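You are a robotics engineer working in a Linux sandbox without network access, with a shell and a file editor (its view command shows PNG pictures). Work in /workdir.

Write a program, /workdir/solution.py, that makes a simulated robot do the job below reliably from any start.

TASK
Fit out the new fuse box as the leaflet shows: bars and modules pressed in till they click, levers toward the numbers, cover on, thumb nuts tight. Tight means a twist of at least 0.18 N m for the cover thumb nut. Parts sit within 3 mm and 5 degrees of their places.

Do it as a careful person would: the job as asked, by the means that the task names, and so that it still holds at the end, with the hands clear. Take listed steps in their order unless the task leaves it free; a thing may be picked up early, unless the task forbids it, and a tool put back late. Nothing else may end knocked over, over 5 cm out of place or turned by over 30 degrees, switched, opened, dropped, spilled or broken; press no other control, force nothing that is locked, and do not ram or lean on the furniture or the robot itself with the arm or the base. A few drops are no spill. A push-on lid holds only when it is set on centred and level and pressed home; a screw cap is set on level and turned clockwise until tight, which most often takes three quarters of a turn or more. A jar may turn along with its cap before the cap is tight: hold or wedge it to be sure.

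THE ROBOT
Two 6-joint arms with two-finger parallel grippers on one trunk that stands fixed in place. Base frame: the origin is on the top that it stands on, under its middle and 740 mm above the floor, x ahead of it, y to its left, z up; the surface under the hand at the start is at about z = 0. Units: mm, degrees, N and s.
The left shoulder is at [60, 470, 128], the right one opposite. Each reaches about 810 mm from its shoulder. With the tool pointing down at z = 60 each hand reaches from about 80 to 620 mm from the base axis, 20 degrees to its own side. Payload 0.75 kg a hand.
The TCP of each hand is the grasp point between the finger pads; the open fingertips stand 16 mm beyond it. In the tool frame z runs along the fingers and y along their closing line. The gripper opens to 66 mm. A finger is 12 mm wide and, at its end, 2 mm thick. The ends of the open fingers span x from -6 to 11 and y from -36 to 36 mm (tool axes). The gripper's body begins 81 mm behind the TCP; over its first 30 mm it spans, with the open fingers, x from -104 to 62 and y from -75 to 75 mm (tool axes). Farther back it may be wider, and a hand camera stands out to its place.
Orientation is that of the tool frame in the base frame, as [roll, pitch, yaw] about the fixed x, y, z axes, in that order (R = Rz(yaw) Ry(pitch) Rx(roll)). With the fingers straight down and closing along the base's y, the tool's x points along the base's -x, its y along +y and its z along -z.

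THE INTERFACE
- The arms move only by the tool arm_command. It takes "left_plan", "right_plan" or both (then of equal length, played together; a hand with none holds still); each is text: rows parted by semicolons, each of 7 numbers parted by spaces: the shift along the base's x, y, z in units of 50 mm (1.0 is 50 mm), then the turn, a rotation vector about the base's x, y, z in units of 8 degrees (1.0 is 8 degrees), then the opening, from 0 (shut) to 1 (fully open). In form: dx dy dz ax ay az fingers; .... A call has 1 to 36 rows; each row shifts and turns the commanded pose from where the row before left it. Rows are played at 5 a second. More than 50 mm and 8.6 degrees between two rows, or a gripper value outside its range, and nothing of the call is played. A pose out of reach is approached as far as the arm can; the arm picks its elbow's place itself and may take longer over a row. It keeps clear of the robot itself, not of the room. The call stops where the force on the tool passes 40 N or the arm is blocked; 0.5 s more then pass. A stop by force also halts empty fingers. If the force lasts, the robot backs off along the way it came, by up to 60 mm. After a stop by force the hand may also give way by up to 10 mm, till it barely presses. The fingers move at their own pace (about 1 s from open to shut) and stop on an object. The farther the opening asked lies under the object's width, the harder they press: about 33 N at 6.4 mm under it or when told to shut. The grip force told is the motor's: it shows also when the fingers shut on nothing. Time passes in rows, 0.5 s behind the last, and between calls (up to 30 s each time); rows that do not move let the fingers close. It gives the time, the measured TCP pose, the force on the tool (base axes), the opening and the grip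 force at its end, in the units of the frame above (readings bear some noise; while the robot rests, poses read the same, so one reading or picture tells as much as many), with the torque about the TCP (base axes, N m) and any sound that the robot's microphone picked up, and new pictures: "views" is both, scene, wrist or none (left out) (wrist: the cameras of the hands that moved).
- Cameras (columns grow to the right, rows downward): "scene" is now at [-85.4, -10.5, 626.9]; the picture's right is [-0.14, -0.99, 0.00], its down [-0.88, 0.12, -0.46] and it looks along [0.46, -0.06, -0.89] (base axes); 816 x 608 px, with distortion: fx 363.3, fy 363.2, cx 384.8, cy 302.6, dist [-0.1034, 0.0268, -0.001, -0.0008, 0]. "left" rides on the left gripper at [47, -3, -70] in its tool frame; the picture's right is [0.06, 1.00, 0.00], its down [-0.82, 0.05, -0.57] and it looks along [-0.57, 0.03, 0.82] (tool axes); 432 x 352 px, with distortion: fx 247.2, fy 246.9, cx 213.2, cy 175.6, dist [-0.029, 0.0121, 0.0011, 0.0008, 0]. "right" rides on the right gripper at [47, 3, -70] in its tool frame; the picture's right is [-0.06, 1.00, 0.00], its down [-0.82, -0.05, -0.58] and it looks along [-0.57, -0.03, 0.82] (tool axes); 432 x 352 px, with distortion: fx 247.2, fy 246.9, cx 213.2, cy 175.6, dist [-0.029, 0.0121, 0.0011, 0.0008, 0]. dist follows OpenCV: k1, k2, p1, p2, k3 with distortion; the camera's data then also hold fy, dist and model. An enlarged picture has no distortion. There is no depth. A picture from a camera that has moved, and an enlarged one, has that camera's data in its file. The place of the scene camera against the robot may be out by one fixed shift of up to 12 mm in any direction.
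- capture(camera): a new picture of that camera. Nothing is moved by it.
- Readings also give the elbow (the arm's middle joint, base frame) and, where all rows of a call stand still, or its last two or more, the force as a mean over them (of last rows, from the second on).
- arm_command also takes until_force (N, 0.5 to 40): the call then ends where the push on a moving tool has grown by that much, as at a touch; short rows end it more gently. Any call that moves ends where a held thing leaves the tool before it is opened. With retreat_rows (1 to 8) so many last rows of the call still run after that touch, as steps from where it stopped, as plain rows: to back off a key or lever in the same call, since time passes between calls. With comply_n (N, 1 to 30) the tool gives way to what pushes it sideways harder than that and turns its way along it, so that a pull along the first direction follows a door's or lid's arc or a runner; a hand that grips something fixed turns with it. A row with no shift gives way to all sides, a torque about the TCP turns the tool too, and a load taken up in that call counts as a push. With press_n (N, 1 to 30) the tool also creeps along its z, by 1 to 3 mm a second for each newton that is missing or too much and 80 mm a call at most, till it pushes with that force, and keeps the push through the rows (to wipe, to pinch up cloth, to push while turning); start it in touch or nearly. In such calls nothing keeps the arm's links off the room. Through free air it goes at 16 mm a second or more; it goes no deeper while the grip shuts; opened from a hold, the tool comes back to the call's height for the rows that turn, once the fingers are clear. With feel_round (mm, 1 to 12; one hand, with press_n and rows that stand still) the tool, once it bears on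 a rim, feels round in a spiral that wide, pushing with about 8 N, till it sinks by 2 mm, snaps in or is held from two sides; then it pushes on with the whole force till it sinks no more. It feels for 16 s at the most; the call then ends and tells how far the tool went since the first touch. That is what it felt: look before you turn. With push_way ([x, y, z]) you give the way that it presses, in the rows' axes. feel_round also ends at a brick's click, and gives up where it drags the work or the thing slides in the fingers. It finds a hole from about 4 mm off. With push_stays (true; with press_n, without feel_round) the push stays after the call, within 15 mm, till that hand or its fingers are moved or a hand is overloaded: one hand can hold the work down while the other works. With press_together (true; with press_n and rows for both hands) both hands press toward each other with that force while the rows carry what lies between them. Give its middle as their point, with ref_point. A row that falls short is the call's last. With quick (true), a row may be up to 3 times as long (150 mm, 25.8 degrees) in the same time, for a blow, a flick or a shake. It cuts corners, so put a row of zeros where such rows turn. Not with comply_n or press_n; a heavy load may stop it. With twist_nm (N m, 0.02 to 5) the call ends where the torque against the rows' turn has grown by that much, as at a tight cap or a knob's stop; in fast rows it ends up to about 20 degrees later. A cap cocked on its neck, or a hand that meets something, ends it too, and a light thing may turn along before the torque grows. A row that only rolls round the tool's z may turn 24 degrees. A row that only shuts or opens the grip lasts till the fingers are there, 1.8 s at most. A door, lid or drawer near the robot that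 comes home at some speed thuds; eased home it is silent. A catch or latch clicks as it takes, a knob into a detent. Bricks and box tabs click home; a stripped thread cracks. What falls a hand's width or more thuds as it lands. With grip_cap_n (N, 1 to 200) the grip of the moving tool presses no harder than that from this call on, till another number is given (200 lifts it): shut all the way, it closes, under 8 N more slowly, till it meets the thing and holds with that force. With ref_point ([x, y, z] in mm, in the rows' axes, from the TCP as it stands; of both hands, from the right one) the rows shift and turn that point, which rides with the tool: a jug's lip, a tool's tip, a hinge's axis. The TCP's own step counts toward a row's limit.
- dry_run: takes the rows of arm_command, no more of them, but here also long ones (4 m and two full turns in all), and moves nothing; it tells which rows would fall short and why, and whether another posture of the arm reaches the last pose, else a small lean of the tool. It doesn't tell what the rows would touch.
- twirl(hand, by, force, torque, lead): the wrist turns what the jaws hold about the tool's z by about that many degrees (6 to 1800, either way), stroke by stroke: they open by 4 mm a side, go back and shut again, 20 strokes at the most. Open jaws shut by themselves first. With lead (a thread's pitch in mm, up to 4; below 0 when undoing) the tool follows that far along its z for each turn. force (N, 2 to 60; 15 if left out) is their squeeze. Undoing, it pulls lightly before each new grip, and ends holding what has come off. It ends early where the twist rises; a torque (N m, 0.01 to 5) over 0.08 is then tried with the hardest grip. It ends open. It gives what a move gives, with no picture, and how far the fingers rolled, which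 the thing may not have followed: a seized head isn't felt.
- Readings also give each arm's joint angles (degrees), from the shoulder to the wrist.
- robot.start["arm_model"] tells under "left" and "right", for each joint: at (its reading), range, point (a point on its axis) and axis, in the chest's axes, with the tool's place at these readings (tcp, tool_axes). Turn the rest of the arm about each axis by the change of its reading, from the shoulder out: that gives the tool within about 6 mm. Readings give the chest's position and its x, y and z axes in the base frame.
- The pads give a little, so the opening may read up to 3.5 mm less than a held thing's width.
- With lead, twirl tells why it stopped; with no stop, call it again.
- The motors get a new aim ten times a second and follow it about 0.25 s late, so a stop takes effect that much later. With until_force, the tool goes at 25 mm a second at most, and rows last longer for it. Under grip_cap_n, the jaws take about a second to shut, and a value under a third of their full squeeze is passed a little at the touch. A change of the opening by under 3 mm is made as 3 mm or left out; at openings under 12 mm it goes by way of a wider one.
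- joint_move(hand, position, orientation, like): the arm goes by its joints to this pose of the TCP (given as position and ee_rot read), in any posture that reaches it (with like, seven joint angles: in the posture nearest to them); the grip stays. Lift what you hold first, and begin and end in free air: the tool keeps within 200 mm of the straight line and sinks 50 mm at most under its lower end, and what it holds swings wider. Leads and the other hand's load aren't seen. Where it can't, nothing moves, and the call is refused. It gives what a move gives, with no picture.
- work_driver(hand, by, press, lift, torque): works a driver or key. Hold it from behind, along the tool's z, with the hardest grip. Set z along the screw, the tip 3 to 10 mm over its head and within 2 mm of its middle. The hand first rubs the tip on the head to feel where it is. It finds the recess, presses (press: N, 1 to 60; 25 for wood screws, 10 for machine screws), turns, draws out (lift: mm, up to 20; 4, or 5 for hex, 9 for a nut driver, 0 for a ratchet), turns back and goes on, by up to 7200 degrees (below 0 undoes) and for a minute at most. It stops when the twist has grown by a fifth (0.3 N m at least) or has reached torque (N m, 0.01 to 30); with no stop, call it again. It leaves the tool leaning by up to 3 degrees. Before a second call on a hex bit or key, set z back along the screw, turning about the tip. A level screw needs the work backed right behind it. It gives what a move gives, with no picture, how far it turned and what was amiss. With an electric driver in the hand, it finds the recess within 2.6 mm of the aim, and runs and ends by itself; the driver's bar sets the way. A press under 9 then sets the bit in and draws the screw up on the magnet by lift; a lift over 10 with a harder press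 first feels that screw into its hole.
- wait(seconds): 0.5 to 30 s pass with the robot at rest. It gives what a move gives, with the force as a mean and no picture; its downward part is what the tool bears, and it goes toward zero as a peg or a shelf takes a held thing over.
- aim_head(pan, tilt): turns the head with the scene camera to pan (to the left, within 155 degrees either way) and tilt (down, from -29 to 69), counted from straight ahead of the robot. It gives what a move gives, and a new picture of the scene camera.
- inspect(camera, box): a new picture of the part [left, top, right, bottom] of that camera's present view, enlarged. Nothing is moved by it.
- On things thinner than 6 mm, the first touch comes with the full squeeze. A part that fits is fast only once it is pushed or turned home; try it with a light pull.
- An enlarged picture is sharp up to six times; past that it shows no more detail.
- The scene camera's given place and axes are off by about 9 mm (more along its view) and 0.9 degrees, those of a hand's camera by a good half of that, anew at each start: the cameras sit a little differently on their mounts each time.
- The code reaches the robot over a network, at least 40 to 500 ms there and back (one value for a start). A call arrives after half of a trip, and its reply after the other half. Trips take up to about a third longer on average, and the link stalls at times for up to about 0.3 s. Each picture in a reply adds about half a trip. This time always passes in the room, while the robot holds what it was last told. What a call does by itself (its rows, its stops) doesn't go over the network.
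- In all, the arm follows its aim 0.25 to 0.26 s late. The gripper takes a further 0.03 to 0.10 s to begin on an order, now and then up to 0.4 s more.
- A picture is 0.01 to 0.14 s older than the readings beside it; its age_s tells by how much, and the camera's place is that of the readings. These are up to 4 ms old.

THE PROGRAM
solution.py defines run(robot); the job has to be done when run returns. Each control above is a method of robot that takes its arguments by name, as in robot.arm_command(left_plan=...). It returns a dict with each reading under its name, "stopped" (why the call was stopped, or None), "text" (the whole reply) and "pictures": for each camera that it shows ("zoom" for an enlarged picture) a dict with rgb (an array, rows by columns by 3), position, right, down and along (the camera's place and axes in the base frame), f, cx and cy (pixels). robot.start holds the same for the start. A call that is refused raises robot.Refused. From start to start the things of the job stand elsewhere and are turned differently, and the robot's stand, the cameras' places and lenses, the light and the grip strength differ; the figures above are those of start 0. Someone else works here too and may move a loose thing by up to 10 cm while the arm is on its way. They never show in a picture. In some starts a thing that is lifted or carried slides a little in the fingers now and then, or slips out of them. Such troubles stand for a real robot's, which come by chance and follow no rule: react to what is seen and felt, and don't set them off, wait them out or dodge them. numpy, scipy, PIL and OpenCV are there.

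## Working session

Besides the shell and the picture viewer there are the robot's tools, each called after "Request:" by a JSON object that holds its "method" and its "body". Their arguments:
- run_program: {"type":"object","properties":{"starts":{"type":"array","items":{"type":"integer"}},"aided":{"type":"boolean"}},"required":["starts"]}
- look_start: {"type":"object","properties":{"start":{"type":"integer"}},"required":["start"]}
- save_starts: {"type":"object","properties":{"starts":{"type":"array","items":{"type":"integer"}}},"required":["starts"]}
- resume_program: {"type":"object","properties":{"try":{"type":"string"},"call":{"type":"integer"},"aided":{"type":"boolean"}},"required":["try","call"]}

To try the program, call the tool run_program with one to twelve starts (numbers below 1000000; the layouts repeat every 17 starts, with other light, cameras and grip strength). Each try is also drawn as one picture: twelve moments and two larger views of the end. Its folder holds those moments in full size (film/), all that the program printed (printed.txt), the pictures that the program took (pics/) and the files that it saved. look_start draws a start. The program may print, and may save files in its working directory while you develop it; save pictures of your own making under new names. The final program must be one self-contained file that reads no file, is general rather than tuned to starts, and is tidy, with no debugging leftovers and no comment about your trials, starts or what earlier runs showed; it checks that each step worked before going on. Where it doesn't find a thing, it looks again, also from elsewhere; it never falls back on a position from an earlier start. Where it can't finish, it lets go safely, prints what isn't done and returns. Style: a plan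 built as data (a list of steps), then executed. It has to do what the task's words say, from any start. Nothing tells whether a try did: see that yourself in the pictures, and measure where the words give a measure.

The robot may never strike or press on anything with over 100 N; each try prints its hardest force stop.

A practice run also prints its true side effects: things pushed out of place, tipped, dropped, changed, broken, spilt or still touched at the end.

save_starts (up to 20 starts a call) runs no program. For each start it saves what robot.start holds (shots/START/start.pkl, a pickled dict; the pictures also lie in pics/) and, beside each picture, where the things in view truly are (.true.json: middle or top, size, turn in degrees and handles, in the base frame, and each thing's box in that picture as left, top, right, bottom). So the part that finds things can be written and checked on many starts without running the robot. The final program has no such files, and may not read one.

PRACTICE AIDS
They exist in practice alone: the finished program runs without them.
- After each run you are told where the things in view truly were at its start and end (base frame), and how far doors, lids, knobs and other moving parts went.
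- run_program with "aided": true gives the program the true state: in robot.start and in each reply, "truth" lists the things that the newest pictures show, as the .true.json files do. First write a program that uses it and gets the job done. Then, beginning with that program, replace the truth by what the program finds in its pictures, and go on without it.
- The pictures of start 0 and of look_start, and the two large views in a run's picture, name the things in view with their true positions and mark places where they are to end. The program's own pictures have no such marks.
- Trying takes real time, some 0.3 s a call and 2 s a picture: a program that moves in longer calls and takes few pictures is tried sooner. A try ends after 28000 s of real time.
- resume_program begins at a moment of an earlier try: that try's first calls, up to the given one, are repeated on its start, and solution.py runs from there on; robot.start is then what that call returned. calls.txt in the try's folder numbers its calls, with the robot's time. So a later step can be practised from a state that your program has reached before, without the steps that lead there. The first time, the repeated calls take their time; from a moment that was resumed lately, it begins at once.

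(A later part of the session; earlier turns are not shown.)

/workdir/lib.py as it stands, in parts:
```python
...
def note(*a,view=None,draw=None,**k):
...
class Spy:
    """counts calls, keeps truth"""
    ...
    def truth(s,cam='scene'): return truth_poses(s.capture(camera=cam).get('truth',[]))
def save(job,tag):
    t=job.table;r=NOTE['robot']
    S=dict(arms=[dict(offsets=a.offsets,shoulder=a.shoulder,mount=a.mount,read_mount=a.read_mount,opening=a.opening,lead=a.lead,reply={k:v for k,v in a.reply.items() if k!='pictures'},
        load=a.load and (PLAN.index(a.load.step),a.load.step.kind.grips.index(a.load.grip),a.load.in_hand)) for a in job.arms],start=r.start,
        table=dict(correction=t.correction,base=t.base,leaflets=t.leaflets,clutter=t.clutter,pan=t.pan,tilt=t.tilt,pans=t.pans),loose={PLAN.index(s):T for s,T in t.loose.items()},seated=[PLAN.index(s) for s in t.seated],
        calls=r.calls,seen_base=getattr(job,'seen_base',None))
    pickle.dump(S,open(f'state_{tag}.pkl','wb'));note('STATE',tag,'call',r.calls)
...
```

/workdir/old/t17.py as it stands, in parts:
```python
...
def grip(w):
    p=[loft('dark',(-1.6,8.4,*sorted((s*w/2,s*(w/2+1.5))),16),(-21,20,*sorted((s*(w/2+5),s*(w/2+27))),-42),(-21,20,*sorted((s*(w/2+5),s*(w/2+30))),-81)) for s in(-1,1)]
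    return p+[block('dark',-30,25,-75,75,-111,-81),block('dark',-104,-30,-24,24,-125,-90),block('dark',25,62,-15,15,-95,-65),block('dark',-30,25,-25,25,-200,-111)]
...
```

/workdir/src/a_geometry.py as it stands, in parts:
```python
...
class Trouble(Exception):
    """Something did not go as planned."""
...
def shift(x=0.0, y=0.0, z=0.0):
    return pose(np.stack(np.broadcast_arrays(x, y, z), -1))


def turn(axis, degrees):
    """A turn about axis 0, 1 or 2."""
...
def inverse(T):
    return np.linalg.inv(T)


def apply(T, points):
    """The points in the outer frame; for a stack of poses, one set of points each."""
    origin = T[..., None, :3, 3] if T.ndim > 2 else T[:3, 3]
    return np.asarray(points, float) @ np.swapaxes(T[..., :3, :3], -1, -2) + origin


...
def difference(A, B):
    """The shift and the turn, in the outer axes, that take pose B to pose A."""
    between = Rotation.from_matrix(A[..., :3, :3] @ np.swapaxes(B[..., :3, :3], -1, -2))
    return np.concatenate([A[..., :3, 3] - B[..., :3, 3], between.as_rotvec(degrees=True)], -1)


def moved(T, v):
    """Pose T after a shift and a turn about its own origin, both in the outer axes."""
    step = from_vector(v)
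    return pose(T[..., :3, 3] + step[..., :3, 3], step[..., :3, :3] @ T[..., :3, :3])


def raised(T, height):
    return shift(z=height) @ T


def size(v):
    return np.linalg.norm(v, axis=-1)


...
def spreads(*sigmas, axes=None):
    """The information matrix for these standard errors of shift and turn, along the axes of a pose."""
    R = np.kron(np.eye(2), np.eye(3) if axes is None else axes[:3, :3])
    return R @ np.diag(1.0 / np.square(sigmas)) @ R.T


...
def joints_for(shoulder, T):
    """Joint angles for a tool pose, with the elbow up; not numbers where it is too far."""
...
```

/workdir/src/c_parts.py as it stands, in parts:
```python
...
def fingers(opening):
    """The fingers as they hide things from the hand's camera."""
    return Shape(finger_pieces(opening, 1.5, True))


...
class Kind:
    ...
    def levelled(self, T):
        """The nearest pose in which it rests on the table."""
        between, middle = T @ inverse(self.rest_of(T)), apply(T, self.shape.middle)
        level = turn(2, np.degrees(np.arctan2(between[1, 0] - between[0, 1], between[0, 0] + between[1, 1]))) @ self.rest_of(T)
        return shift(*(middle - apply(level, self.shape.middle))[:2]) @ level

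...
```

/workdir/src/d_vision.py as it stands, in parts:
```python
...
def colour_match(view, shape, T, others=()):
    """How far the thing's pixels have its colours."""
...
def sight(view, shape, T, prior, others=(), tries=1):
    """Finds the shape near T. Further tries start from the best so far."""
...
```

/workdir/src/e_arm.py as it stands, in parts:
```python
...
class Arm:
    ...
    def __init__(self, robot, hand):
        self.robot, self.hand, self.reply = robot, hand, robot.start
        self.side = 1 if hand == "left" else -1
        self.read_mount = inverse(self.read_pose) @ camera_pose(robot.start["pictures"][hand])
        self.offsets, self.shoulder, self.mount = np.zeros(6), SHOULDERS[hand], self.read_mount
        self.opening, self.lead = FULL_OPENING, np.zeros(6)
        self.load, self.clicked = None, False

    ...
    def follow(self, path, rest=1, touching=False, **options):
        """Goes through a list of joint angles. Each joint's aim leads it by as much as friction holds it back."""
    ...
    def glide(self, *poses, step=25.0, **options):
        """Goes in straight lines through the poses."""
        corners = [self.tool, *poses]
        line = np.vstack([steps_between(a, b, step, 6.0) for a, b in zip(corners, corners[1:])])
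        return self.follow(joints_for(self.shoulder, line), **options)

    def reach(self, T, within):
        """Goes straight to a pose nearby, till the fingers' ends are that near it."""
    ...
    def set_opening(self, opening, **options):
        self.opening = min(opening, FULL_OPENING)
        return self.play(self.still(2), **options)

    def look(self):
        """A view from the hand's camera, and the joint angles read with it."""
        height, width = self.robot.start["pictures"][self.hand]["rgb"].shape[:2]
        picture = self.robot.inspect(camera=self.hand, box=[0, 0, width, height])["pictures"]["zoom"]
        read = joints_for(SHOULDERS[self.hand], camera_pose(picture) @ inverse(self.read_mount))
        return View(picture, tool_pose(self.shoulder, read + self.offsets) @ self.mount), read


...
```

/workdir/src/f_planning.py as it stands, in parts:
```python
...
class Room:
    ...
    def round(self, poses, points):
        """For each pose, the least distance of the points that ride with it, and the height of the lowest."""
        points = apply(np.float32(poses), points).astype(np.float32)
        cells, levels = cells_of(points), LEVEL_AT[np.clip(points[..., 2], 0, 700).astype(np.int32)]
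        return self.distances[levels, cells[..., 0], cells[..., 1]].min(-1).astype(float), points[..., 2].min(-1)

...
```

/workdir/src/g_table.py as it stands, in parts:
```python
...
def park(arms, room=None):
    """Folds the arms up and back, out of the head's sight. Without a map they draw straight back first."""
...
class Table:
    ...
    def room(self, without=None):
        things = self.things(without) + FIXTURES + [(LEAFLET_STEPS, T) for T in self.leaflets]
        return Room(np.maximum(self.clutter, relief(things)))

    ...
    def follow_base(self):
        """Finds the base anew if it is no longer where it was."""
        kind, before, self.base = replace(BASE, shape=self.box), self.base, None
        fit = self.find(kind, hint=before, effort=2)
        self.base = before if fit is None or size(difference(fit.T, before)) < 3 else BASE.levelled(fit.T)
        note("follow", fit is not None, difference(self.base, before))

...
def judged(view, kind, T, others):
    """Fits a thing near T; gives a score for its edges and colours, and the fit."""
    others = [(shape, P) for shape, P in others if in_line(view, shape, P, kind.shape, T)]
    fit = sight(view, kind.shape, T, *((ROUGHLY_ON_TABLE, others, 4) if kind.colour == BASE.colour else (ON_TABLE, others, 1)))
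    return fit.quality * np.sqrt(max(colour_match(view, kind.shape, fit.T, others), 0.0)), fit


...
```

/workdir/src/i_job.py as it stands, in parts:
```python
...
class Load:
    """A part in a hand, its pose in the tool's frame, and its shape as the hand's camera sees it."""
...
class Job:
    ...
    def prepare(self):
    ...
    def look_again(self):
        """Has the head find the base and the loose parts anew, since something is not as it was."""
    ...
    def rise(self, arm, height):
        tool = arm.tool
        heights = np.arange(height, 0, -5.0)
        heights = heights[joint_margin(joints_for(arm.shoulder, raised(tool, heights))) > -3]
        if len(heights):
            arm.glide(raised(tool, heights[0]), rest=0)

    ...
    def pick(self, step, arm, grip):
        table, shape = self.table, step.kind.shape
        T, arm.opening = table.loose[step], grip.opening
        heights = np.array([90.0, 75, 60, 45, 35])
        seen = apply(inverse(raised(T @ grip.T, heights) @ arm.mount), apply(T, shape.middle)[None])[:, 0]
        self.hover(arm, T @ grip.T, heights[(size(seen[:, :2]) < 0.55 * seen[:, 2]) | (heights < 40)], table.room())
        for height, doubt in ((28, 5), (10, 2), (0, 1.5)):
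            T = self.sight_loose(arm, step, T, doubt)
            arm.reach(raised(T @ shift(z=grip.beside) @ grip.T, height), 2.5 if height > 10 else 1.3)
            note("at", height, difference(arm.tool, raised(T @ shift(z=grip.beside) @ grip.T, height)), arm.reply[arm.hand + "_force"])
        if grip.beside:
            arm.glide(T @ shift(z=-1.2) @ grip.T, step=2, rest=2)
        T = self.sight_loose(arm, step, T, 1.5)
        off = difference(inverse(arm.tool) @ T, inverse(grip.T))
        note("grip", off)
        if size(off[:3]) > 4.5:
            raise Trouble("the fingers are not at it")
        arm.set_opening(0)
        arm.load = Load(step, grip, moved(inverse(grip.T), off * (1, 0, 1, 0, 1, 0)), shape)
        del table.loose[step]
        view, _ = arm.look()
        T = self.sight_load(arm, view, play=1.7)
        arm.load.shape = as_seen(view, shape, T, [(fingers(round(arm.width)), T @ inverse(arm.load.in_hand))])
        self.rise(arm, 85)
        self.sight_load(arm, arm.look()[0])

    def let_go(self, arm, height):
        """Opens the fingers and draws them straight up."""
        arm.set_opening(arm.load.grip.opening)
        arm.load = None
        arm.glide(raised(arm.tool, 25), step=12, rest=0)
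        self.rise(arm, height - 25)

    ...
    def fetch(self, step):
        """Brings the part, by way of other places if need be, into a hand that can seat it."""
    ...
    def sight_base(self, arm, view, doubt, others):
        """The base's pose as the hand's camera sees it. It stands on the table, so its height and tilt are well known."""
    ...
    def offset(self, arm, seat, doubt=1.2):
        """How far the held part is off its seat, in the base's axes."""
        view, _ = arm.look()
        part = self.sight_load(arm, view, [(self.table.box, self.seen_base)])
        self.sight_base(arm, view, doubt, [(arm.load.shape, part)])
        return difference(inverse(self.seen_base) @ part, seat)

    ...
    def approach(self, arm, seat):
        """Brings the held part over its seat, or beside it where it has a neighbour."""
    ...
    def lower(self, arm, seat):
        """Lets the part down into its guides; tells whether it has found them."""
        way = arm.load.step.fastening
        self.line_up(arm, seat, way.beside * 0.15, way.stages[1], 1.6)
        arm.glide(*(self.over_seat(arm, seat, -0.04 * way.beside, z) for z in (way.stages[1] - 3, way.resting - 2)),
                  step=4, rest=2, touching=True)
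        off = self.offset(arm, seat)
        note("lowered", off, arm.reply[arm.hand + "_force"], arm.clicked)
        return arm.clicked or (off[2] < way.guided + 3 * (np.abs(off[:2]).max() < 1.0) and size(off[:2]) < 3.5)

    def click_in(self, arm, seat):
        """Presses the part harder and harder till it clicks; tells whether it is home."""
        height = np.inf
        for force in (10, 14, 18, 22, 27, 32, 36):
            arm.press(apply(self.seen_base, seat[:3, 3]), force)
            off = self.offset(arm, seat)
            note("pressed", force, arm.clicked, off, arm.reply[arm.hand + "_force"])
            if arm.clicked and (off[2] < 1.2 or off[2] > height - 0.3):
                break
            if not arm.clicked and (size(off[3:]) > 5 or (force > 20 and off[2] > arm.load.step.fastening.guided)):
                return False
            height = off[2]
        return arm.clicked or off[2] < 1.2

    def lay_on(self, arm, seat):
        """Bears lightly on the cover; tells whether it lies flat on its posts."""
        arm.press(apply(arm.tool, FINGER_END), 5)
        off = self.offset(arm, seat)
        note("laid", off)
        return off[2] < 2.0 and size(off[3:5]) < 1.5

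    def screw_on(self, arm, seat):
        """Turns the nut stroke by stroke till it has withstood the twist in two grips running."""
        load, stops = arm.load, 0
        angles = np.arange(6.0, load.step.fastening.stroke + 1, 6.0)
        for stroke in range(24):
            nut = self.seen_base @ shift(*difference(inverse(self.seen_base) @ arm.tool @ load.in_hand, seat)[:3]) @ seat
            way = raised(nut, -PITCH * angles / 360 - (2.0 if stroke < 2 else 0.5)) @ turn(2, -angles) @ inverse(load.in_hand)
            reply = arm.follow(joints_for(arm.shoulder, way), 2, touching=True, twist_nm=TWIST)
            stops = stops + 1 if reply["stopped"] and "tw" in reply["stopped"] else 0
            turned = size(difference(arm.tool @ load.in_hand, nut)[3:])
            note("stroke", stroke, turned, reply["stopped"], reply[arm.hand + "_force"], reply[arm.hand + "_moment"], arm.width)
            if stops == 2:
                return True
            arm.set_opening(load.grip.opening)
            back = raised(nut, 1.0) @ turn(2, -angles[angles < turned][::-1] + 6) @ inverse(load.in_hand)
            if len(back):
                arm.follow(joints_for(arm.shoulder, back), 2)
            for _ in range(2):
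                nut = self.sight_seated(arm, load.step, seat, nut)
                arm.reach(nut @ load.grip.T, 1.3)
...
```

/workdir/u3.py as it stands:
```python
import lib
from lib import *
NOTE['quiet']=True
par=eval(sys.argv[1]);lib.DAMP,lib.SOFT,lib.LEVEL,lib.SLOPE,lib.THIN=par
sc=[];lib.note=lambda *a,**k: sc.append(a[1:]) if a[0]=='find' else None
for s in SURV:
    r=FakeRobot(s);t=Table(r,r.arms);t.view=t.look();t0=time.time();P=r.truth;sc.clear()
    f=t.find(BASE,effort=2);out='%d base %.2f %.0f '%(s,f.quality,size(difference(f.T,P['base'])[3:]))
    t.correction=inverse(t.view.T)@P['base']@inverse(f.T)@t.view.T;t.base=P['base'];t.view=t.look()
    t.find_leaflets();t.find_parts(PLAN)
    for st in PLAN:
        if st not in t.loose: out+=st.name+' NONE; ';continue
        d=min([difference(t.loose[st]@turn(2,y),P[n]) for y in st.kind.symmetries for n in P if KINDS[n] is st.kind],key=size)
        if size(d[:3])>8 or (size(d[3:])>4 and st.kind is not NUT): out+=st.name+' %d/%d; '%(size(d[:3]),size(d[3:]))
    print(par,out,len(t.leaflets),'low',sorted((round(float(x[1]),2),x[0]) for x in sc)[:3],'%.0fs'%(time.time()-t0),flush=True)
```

```bash
cd /workdir; cd runs/027_start19 && grep -vE ' (load|find|at|loose) ' log.txt | cut -c1-200 | head -90
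```

```text
1 c755 t1081 leg first thumb nut left 10 1.99 True [178.2  42.8  74.2] [0. 0. 1.]
9 c763 t1092 grip [-0.5  0.1 -0.6  0.1  0.1  0.2]
13 c769 t1103 base 0.61 [-0.  -0.8  0.6 -0.  -0.2  0. ]
14 c769 t1103 hover [-0.3 -0.2 48.   1.1 -0.6  0.1]
16 c771 t1106 base 0.58 [ 0.2  0.3  0.1  0.3 -0.1  0. ]
17 c771 t1106 line 0.00 22 [ 1.   0.5  0.9  0.1 -0.2  0. ]
19 c773 t1108 base 0.56 [ 0.1 -0.1 -0.  -0.1  0.  -0. ]
20 c773 t1108 line 0.00 15 [-0.2  0.2  1.   0.1 -0.  -0.2]
22 c775 t1111 base 0.56 [-0.4 -0.4 -0.  -0.1  0.1  0.1]
23 c775 t1111 lowered [-0.4  0.1  5.5  0.2  0.2 -0.2] [0.8, 3.1, 12.4] False
24 c776 t1119 stroke 0 180.00 None [1.7, -2.8, -1.4] [-0.07, 0.1, 0.02] 23.80
25 c779 t1128 base 0.58 [-0.  -0.   0.1 -0.1  0.1  0.1]
26 c779 t1128 on seat first thumb nut 0.63 [-0.7 -0.3  5.1  0.2 -0.1 -0. ]
27 c781 t1130 base 0.59 [ 0.1  0.1  0.1 -0.  -0.  -0. ]
28 c781 t1130 on seat first thumb nut 0.61 [-0.5 -0.3  5.1  0.2 -0.1 -0. ]
29 c783 t1140 stroke 1 179.71 None [1.9, -6.1, 1.5] [0.23, 0.06, 0.01] 23.80
30 c786 t1148 base 0.56 [ 0.1 -0.1 -0.3  0.1 -0.   0.1]
31 c786 t1148 on seat first thumb nut 0.62 [-0.7 -0.2  4.6  0.2 -0.1  0. ]
32 c789 t1152 base 0.58 [-0.1 -0.4  0.3 -0.4  0.1 -0.1]
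33 c789 t1152 on seat first thumb nut 0.62 [-0.8 -0.5  5.   0.2 -0.1  0. ]
34 c791 t1161 stroke 2 179.31 None [2.0, -8.6, 0.9] [-0.01, 0.15, 0.01] 23.80
35 c794 t1170 base 0.56 [ 0.2 -0.1  0.3  0.1 -0.1 -0. ]
36 c794 t1170 on seat first thumb nut 0.62 [-0.6 -0.4  4.4  0.2 -0.   0. ]
37 c795 t1170 base 0.59 [ 0.  -0.5  0.2 -0.2  0.  -0. ]
38 c795 t1170 on seat first thumb nut 0.62 [-0.8 -0.4  4.6  0.1  0.  -0. ]
39 c798 t1181 stroke 3 179.71 None [1.2, -5.3, -0.2] [0.19, 0.19, 0.03] 23.80
40 c801 t1190 base 0.60 [-0.2  0.5 -0.3  0.1  0.2  0.1]
41 c801 t1190 on seat first thumb nut 0.61 [-0.7 -0.4  3.9  0.2 -0.   0. ]
42 c803 t1192 base 0.59 [-0.  -0.3  0.2 -0.  -0.2 -0.2]
43 c803 t1192 on seat first thumb nut 0.62 [-0.5 -0.5  4.1  0.1  0.1 -0. ]
44 c805 t1202 stroke 4 179.61 None [0.9, -5.5, -2.8] [-0.1, 0.17, -0.02] 23.80
45 c808 t1210 base 0.57 [-0.1  0.2 -0.3  0.   0.1  0.2]
46 c808 t1210 on seat first thumb nut 0.62 [-0.7 -0.5  3.5  0.1 -0.1  0. ]
47 c811 t1214 base 0.55 [ 0.4  0.   0.   0.1 -0.   0. ]
48 c811 t1214 on seat first thumb nut 0.61 [-0.8 -0.4  3.5  0.1 -0.  -0. ]
49 c813 t1224 stroke 5 179.22 None [1.5, -5.4, -6.3] [-0.03, 0.19, 0.09] 23.80
50 c816 t1232 base 0.55 [ 0.1 -0.1  0.1 -0.1  0.  -0. ]
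51 c816 t1232 on seat first thumb nut 0.62 [-0.8 -0.4  2.9  0.2 -0.1  0. ]
52 c819 t1236 base 0.56 [-0.2 -0.1 -0.   0.  -0.   0.1]
53 c819 t1236 on seat first thumb nut 0.62 [-1.1 -0.4  3.   0.2  0.1 -0. ]
54 c821 t1245 stroke 6 179.91 None [1.5, -7.8, 0.0] [0.16, 0.12, -0.02] 23.80
55 c824 t1254 base 0.55 [-0.1 -0.   0.1 -0.  -0.  -0.2]
56 c824 t1254 on seat first thumb nut 0.62 [-0.7 -0.5  2.6  0.2 -0.   0. ]
57 c825 t1254 base 0.54 [ 0.  -0.   0.  -0.1 -0.  -0.1]
58 c825 t1254 on seat first thumb nut 0.61 [-0.6 -0.5  2.6  0.1  0.   0. ]
59 c827 t1264 stroke 7 179.90 None [3.4, -9.2, 0.1] [0.08, 0.04, 0.04] 23.80
60 c830 t1273 base 0.58 [ 0.1  0.1 -0.1  0.1  0.1  0.2]
61 c830 t1273 on seat first thumb nut 0.62 [-0.8 -0.4  2.1  0.1 -0.1  0. ]
62 c832 t1275 base 0.59 [-0.2 -0.2  0.2 -0.1 -0.1 -0.2]
63 c832 t1275 on seat first thumb nut 0.59 [-0.5 -0.4  2.   0.   0.   0. ]
64 c834 t1284 stroke 8 179.93 None [1.9, -8.6, -0.2] [0.12, -0.05, -0.02] 23.80
65 c837 t1293 base 0.53 [-0.1  0.2 -0.2  0.1  0.1  0.1]
66 c837 t1293 on seat first thumb nut 0.61 [-0.6 -0.4  1.4  0.1  0.1  0. ]
67 c839 t1295 base 0.56 [ 0.1 -0.1  0.1 -0.1  0.1  0. ]
68 c839 t1295 on seat first thumb nut 0.61 [-0.6 -0.5  1.6  0.1  0.1 -0. ]
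69 c841 t1305 stroke 9 179.81 None [2.5, -6.9, -3.7] [0.16, 0.16, 0.01] 23.80
70 c844 t1314 base 0.56 [-0.1  0.  -0.   0.1 -0.  -0. ]
71 c844 t1314 on seat first thumb nut 0.63 [-0.7 -0.5  1.1  0.1  0.  -0. ]
72 c845 t1314 base 0.56 [-0.  -0.   0.1 -0.  -0.  -0. ]
73 c845 t1314 on seat first thumb nut 0.62 [-0.7 -0.5  1.1  0.1  0.  -0. ]
74 c847 t1324 stroke 10 179.78 None [1.9, -5.6, 1.0] [-0.04, -0.1, 0.02] 23.80
75 c850 t1332 base 0.58 [ 0.   0.5 -0.1  0.2  0.   0. ]
76 c850 t1332 on seat first thumb nut 0.64 [-0.6 -0.5  0.5  0.  -0.  -0. ]
77 c853 t1336 base 0.56 [ 0.3 -0.3 -0.3 -0.1  0.1  0.3]
78 c853 t1336 on seat first thumb nut 0.61 [-1.  -0.4  0.4  0.1 -0.1 -0. ]
79 c855 t1346 stroke 11 179.21 None [1.4, -6.9, 0.5] [0.13, 0.15, 0.13] 23.80
80 c858 t1354 base 0.55 [-0.2 -0.2  0.2 -0.1 -0.1 -0.1]
81 c858 t1354 on seat first thumb nut 0.63 [-1.  -0.5  0.1  0.1  0.1 -0. ]
82 c860 t1356 base 0.54 [ 0.1  0.2  0.2  0.  -0.1 -0. ]
83 c860 t1356 on seat first thumb nut 0.59 [-0.7 -0.3  0.   0.1  0.  -0. ]
84 c862 t1360 stroke 12 12.50 stopped in row 3 (left hand): the torque grew by the amount asked; the commanded pose is now the measured one [0.0, 1.4, -0.3] [-0.15, 0.09, -0.25] 23.80
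85 c865 t1363 base 0.57 [-0.1 -0.  -0.1 -0.   0.1  0. ]
86 c865 t1363 on seat first thumb nut 0.62 [-0.8 -0.3 -0.2 -0.1 -0.1  0. ]
87 c869 t1368 base 0.56 [ 0.1 -0.2 -0.1  0.   0.   0. ]
88 c869 t1368 on seat first thumb nut 0.60 [-1.1 -0.4  0.  -0.1 -0.2  0. ]
89 c871 t1372 stroke 13 12.60 stopped in row 3 (left hand): the torque grew by the amount asked; the commanded pose is now the measured one [-0.2, 1.5, -0.2] [-0.16, 0.13, -0.15] 23.80
90 c874 t1375 base 0.59 [-0.  -0.1  0.1 -0.1 -0.  -0.1]
91 c874 t1375 on seat first thumb nut 0.60 [-0.8 -0.3 -0.1 -0.  -0.2  0. ]
92 c878 t1380 base 0.54 [-0.1  0.3  0.1  0.1  0.   0. ]
93 c878 t1380 on seat first thumb nut 0.59 [-0.9 -0.3 -0.2 -0.1 -0.1  0. ]
94 c880 t1384 stroke 14 13.09 stopped in row 3 (left hand): the torque grew by the amount asked; the commanded pose is now the measured one [-0.7, 1.3, -0.1] [-0.11, 0.08, -0.23] 23.80
95 c883 t1386 base 0.57 [-0.2  0.1 -0.2  0.  -0.  -0.1]
96 c883 t1386 on seat first thumb nut 0.61 [-0.6 -0.4 -0.2 -0.1 -0.1  0. ]
97 c884 t1386 base 0.57 [ 0.   0.2  0.  -0.   0.   0. ]
98 c884 t1386 on seat first thumb nut 0.62 [-0.5 -0.4 -0.2 -0.1 -0.2  0. ]
99 c886 t1391 stroke 15 14.09 stopped in row 3 (left hand): the torque grew by the amount asked; the commanded pose is now the measured one [0.1, 1.5, -0.1] [-0.12, 0.15, -0.26] 23.80
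100 c889 t1394 base 0.57 [ 0.3 -0.1 -0.1 -0.  -0.   0.1]
101 c889 t1394 on seat first thumb nut 0.63 [-0.8 -0.4 -0.1 -0.  -0.1  0. ]
102 c893 t1399 base 0.56 [-0.1 -0.4  0.2 -0.1  0.  -0.1]
103 c893 t1399 on seat first thumb nut 0.63 [-0.6 -0.5 -0.1 -0.  -0.1  0. ]
```

```bash
cd /workdir && grep -h 'heard' runs/027_start19/replies.txt | sort | uniq -c; grep -h 'heard' runs/026_*/replies.txt | sort | uniq -c
python3 - <<'E'
p='src/i_job.py';s=open(p).read()
a=s.index('    def click_in');
s=s[:a]+'''    def click_in(self, arm, seat):
        """Presses the part harder and harder till it clicks; tells whether it is home."""
        height = np.inf
        for force in (10, 14, 18, 22, 27, 32, 36):
            arm.press(apply(self.seen_base, seat[:3, 3]), force)
            off = self.offset(arm, seat)
            note("pressed", force, arm.caught, off, arm.reply[arm.hand + "_force"])
            if arm.caught and (off[2] < 1.2 or off[2] > height - 0.3):
                break
            if not arm.caught and (size(off[3:]) > 5 or (force > 20 and off[2] > arm.load.step.fastening.guided)):
                return False
            height = off[2]
        return arm.caught or off[2] < 1.2

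    def lay_on(self, arm, seat):
        """Bears lightly on the cover; tells whether it lies flat on its posts."""
        arm.press(apply(arm.tool, FINGER_END), 5)
        off = self.offset(arm, seat)
        note("laid", off)
        return off[2] < 2.0 and size(off[3:5]) < 1.5

    def screw_on(self, arm, seat):
        """Turns the nut stroke by stroke till it is down and has withstood the twist in two grips running."""
        load, stops = arm.load, 0
        angles, arm.caught = np.arange(6.0, load.step.fastening.stroke + 1, 6.0), True
        for stroke in range(24):
            off = difference(inverse(self.seen_base) @ arm.tool @ load.in_hand, seat)
            nut, press = self.seen_base @ shift(*off[:3]) @ seat, 2.0 if off[2] > load.step.fastening.resting - 1 else 0.5
            way = raised(nut, -PITCH * angles / 360 - press) @ turn(2, -angles) @ inverse(load.in_hand)
            reply = arm.follow(joints_for(arm.shoulder, way), 2, touching=True, twist_nm=TWIST)
            stops = stops + 1 if "torque" in (reply["stopped"] or "") and arm.holds else 0
            turned = size(difference(arm.tool @ load.in_hand, nut)[3:])
            note("stroke", stroke, off[2], turned, reply["stopped"], reply[arm.hand + "_force"], reply[arm.hand + "_moment"], arm.width)
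            if stops >= 2 and off[2] < 1.8:
                return True
            arm.set_opening(load.grip.opening)
            if turned > angles[0]:
                back = raised(nut, 1.0) @ turn(2, angles[0] - angles[angles < turned][::-1]) @ inverse(load.in_hand)
                arm.follow(joints_for(arm.shoulder, back), 2)
            nut = self.close_on(arm, seat, nut)
        raise Trouble("it does not get tight")

    def close_on(self, arm, seat, T):
        """Takes hold of a part that sits at its seat."""
        load = arm.load
        for _ in range(2):
            T = self.sight_seated(arm, load.step, seat, T)
            arm.reach(T @ load.grip.T, 1.3)
        load.in_hand = inverse(arm.tool) @ T
        arm.set_opening(0)

    def sight_seated(self, arm, step, seat, T):
        """The pose of a part that was let go at or just over its seat."""
        view, _ = arm.look()
        tool, before = view.T @ inverse(arm.mount), self.seen_base
        self.sight_base(arm, view, 1.2, [(step.kind.shape, T)])
        T = self.seen_base @ shift(z=difference(inverse(before) @ T, seat)[2]) @ seat
        others = [(self.table.box, self.seen_base), (fingers(round(arm.width)), tool)]
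        fit = sight(view, step.kind.shape, T, spreads(1, 1, 1.5, 0.5, 1.5, 0.5, axes=self.seen_base), others)
        colours = colour_match(view, step.kind.shape, fit.T, others)
        note("on seat", step.name, fit.quality, colours, difference(inverse(self.seen_base) @ fit.T, seat), view=view, draw=[(step.kind.shape, fit.T)])
        if fit.quality * np.sqrt(max(colours, 0)) < 0.24:
            raise Trouble("it is not at its seat")
        return fit.T

    def install(self, step):
        table = self.table
        arm, seat = self.fetch(step)
        self.approach(arm, seat)
        arm.caught = False
        for _ in range(5):
            if self.lower(arm, seat) and getattr(self, step.fastening.action)(arm, seat):
                self.let_go(arm, 45)
                self.sight_seated(arm, step, seat, self.seen_base @ seat)
                table.base = BASE.levelled(moved(table.base, 0.5 * difference(self.seen_base, table.base)))
                table.seated.append(step)
                self.rise(arm, 30)
                return
            arm.glide(raised(arm.tool, step.fastening.stages[1] - step.fastening.resting), step=8)
        raise Trouble("it does not go home")

    def recover(self):
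        """Draws the hands up, sees what they hold and looks the table over. A part that has caught is never pulled at."""
        for arm in self.arms:
            if arm.load and (arm.caught or not arm.holds):
                arm.set_opening(arm.load.grip.opening)
                arm.load = None
            if arm.tool[2, 3] < 170:
                self.rise(arm, 180 - arm.tool[2, 3])
        self.look_again()

    def carry_out(self, step):
        for attempt in range(5):
            try:
                if attempt:
                    self.recover()
                return self.install(step)
            except Trouble as trouble:
                reason = trouble
                note("TROUBLE", step.name, str(trouble))
        raise reason
'''
s=s.replace("nut = self.close_on(arm, seat, nut)","self.close_on(arm, seat, nut)").replace("arm.clicked","arm.caught")
s=s.replace('''        arm.set_opening(0)
        arm.load = Load(step''','''        arm.set_opening(0)
        arm.caught = False
        arm.load = Load(step''')
open(p,'w').write(s)
p='src/e_arm.py';s=open(p).read()
s=s.replace("self.clicked","self.caught")
open(p,'w').write(s)
p='src/g_table.py';s=open(p).read()
s=s.replace('''        kind, before, self.base = replace(BASE, shape=self.box), self.base, None
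''','''        tallest = max([step.kind for step in self.seated] or [BASE], key=lambda kind: kind.shape.high[2])
        kind, before, self.base = replace(BASE, shape=self.box, colour=tallest.colour), self.base, None
''')
s=s.replace("if kind.colour == BASE.colour else","if kind.shape.span > 320 else")
open(p,'w').write(s)
E
python3 -c "
from lib import *
print(BASE.shape.span,COVER.shape.span)"
cat > dev_full.py <<'E'
import sys; sys.path.insert(0,'/workdir')
from lib import *
import traceback
def run(robot):
    robot=Spy(robot);t0=time.time()
    try:
        job=Job(robot);job.prepare();save(job,'prep')
        for k,st in enumerate(PLAN):
            job.carry_out(st);save(job,str(k))
            t=robot.truth()
            if 'base' in t and st.name in t: note('TRUTH',st.name,difference(inverse(t['base'])@t[st.name],st.seat),t['base'][:2,3])
        park(job.arms,job.table.room());print('DONE cpu %.0f real %.0f'%(time.process_time(),time.time()-t0))
    except Exception: note('FAILED',traceback.format_exc());print(traceback.format_exc()[-400:])
E
cp dev_full.py solution.py
```

```text
      1 heard: pop
     31 heard: snap
343.3322006453808 303.1393079097463
```

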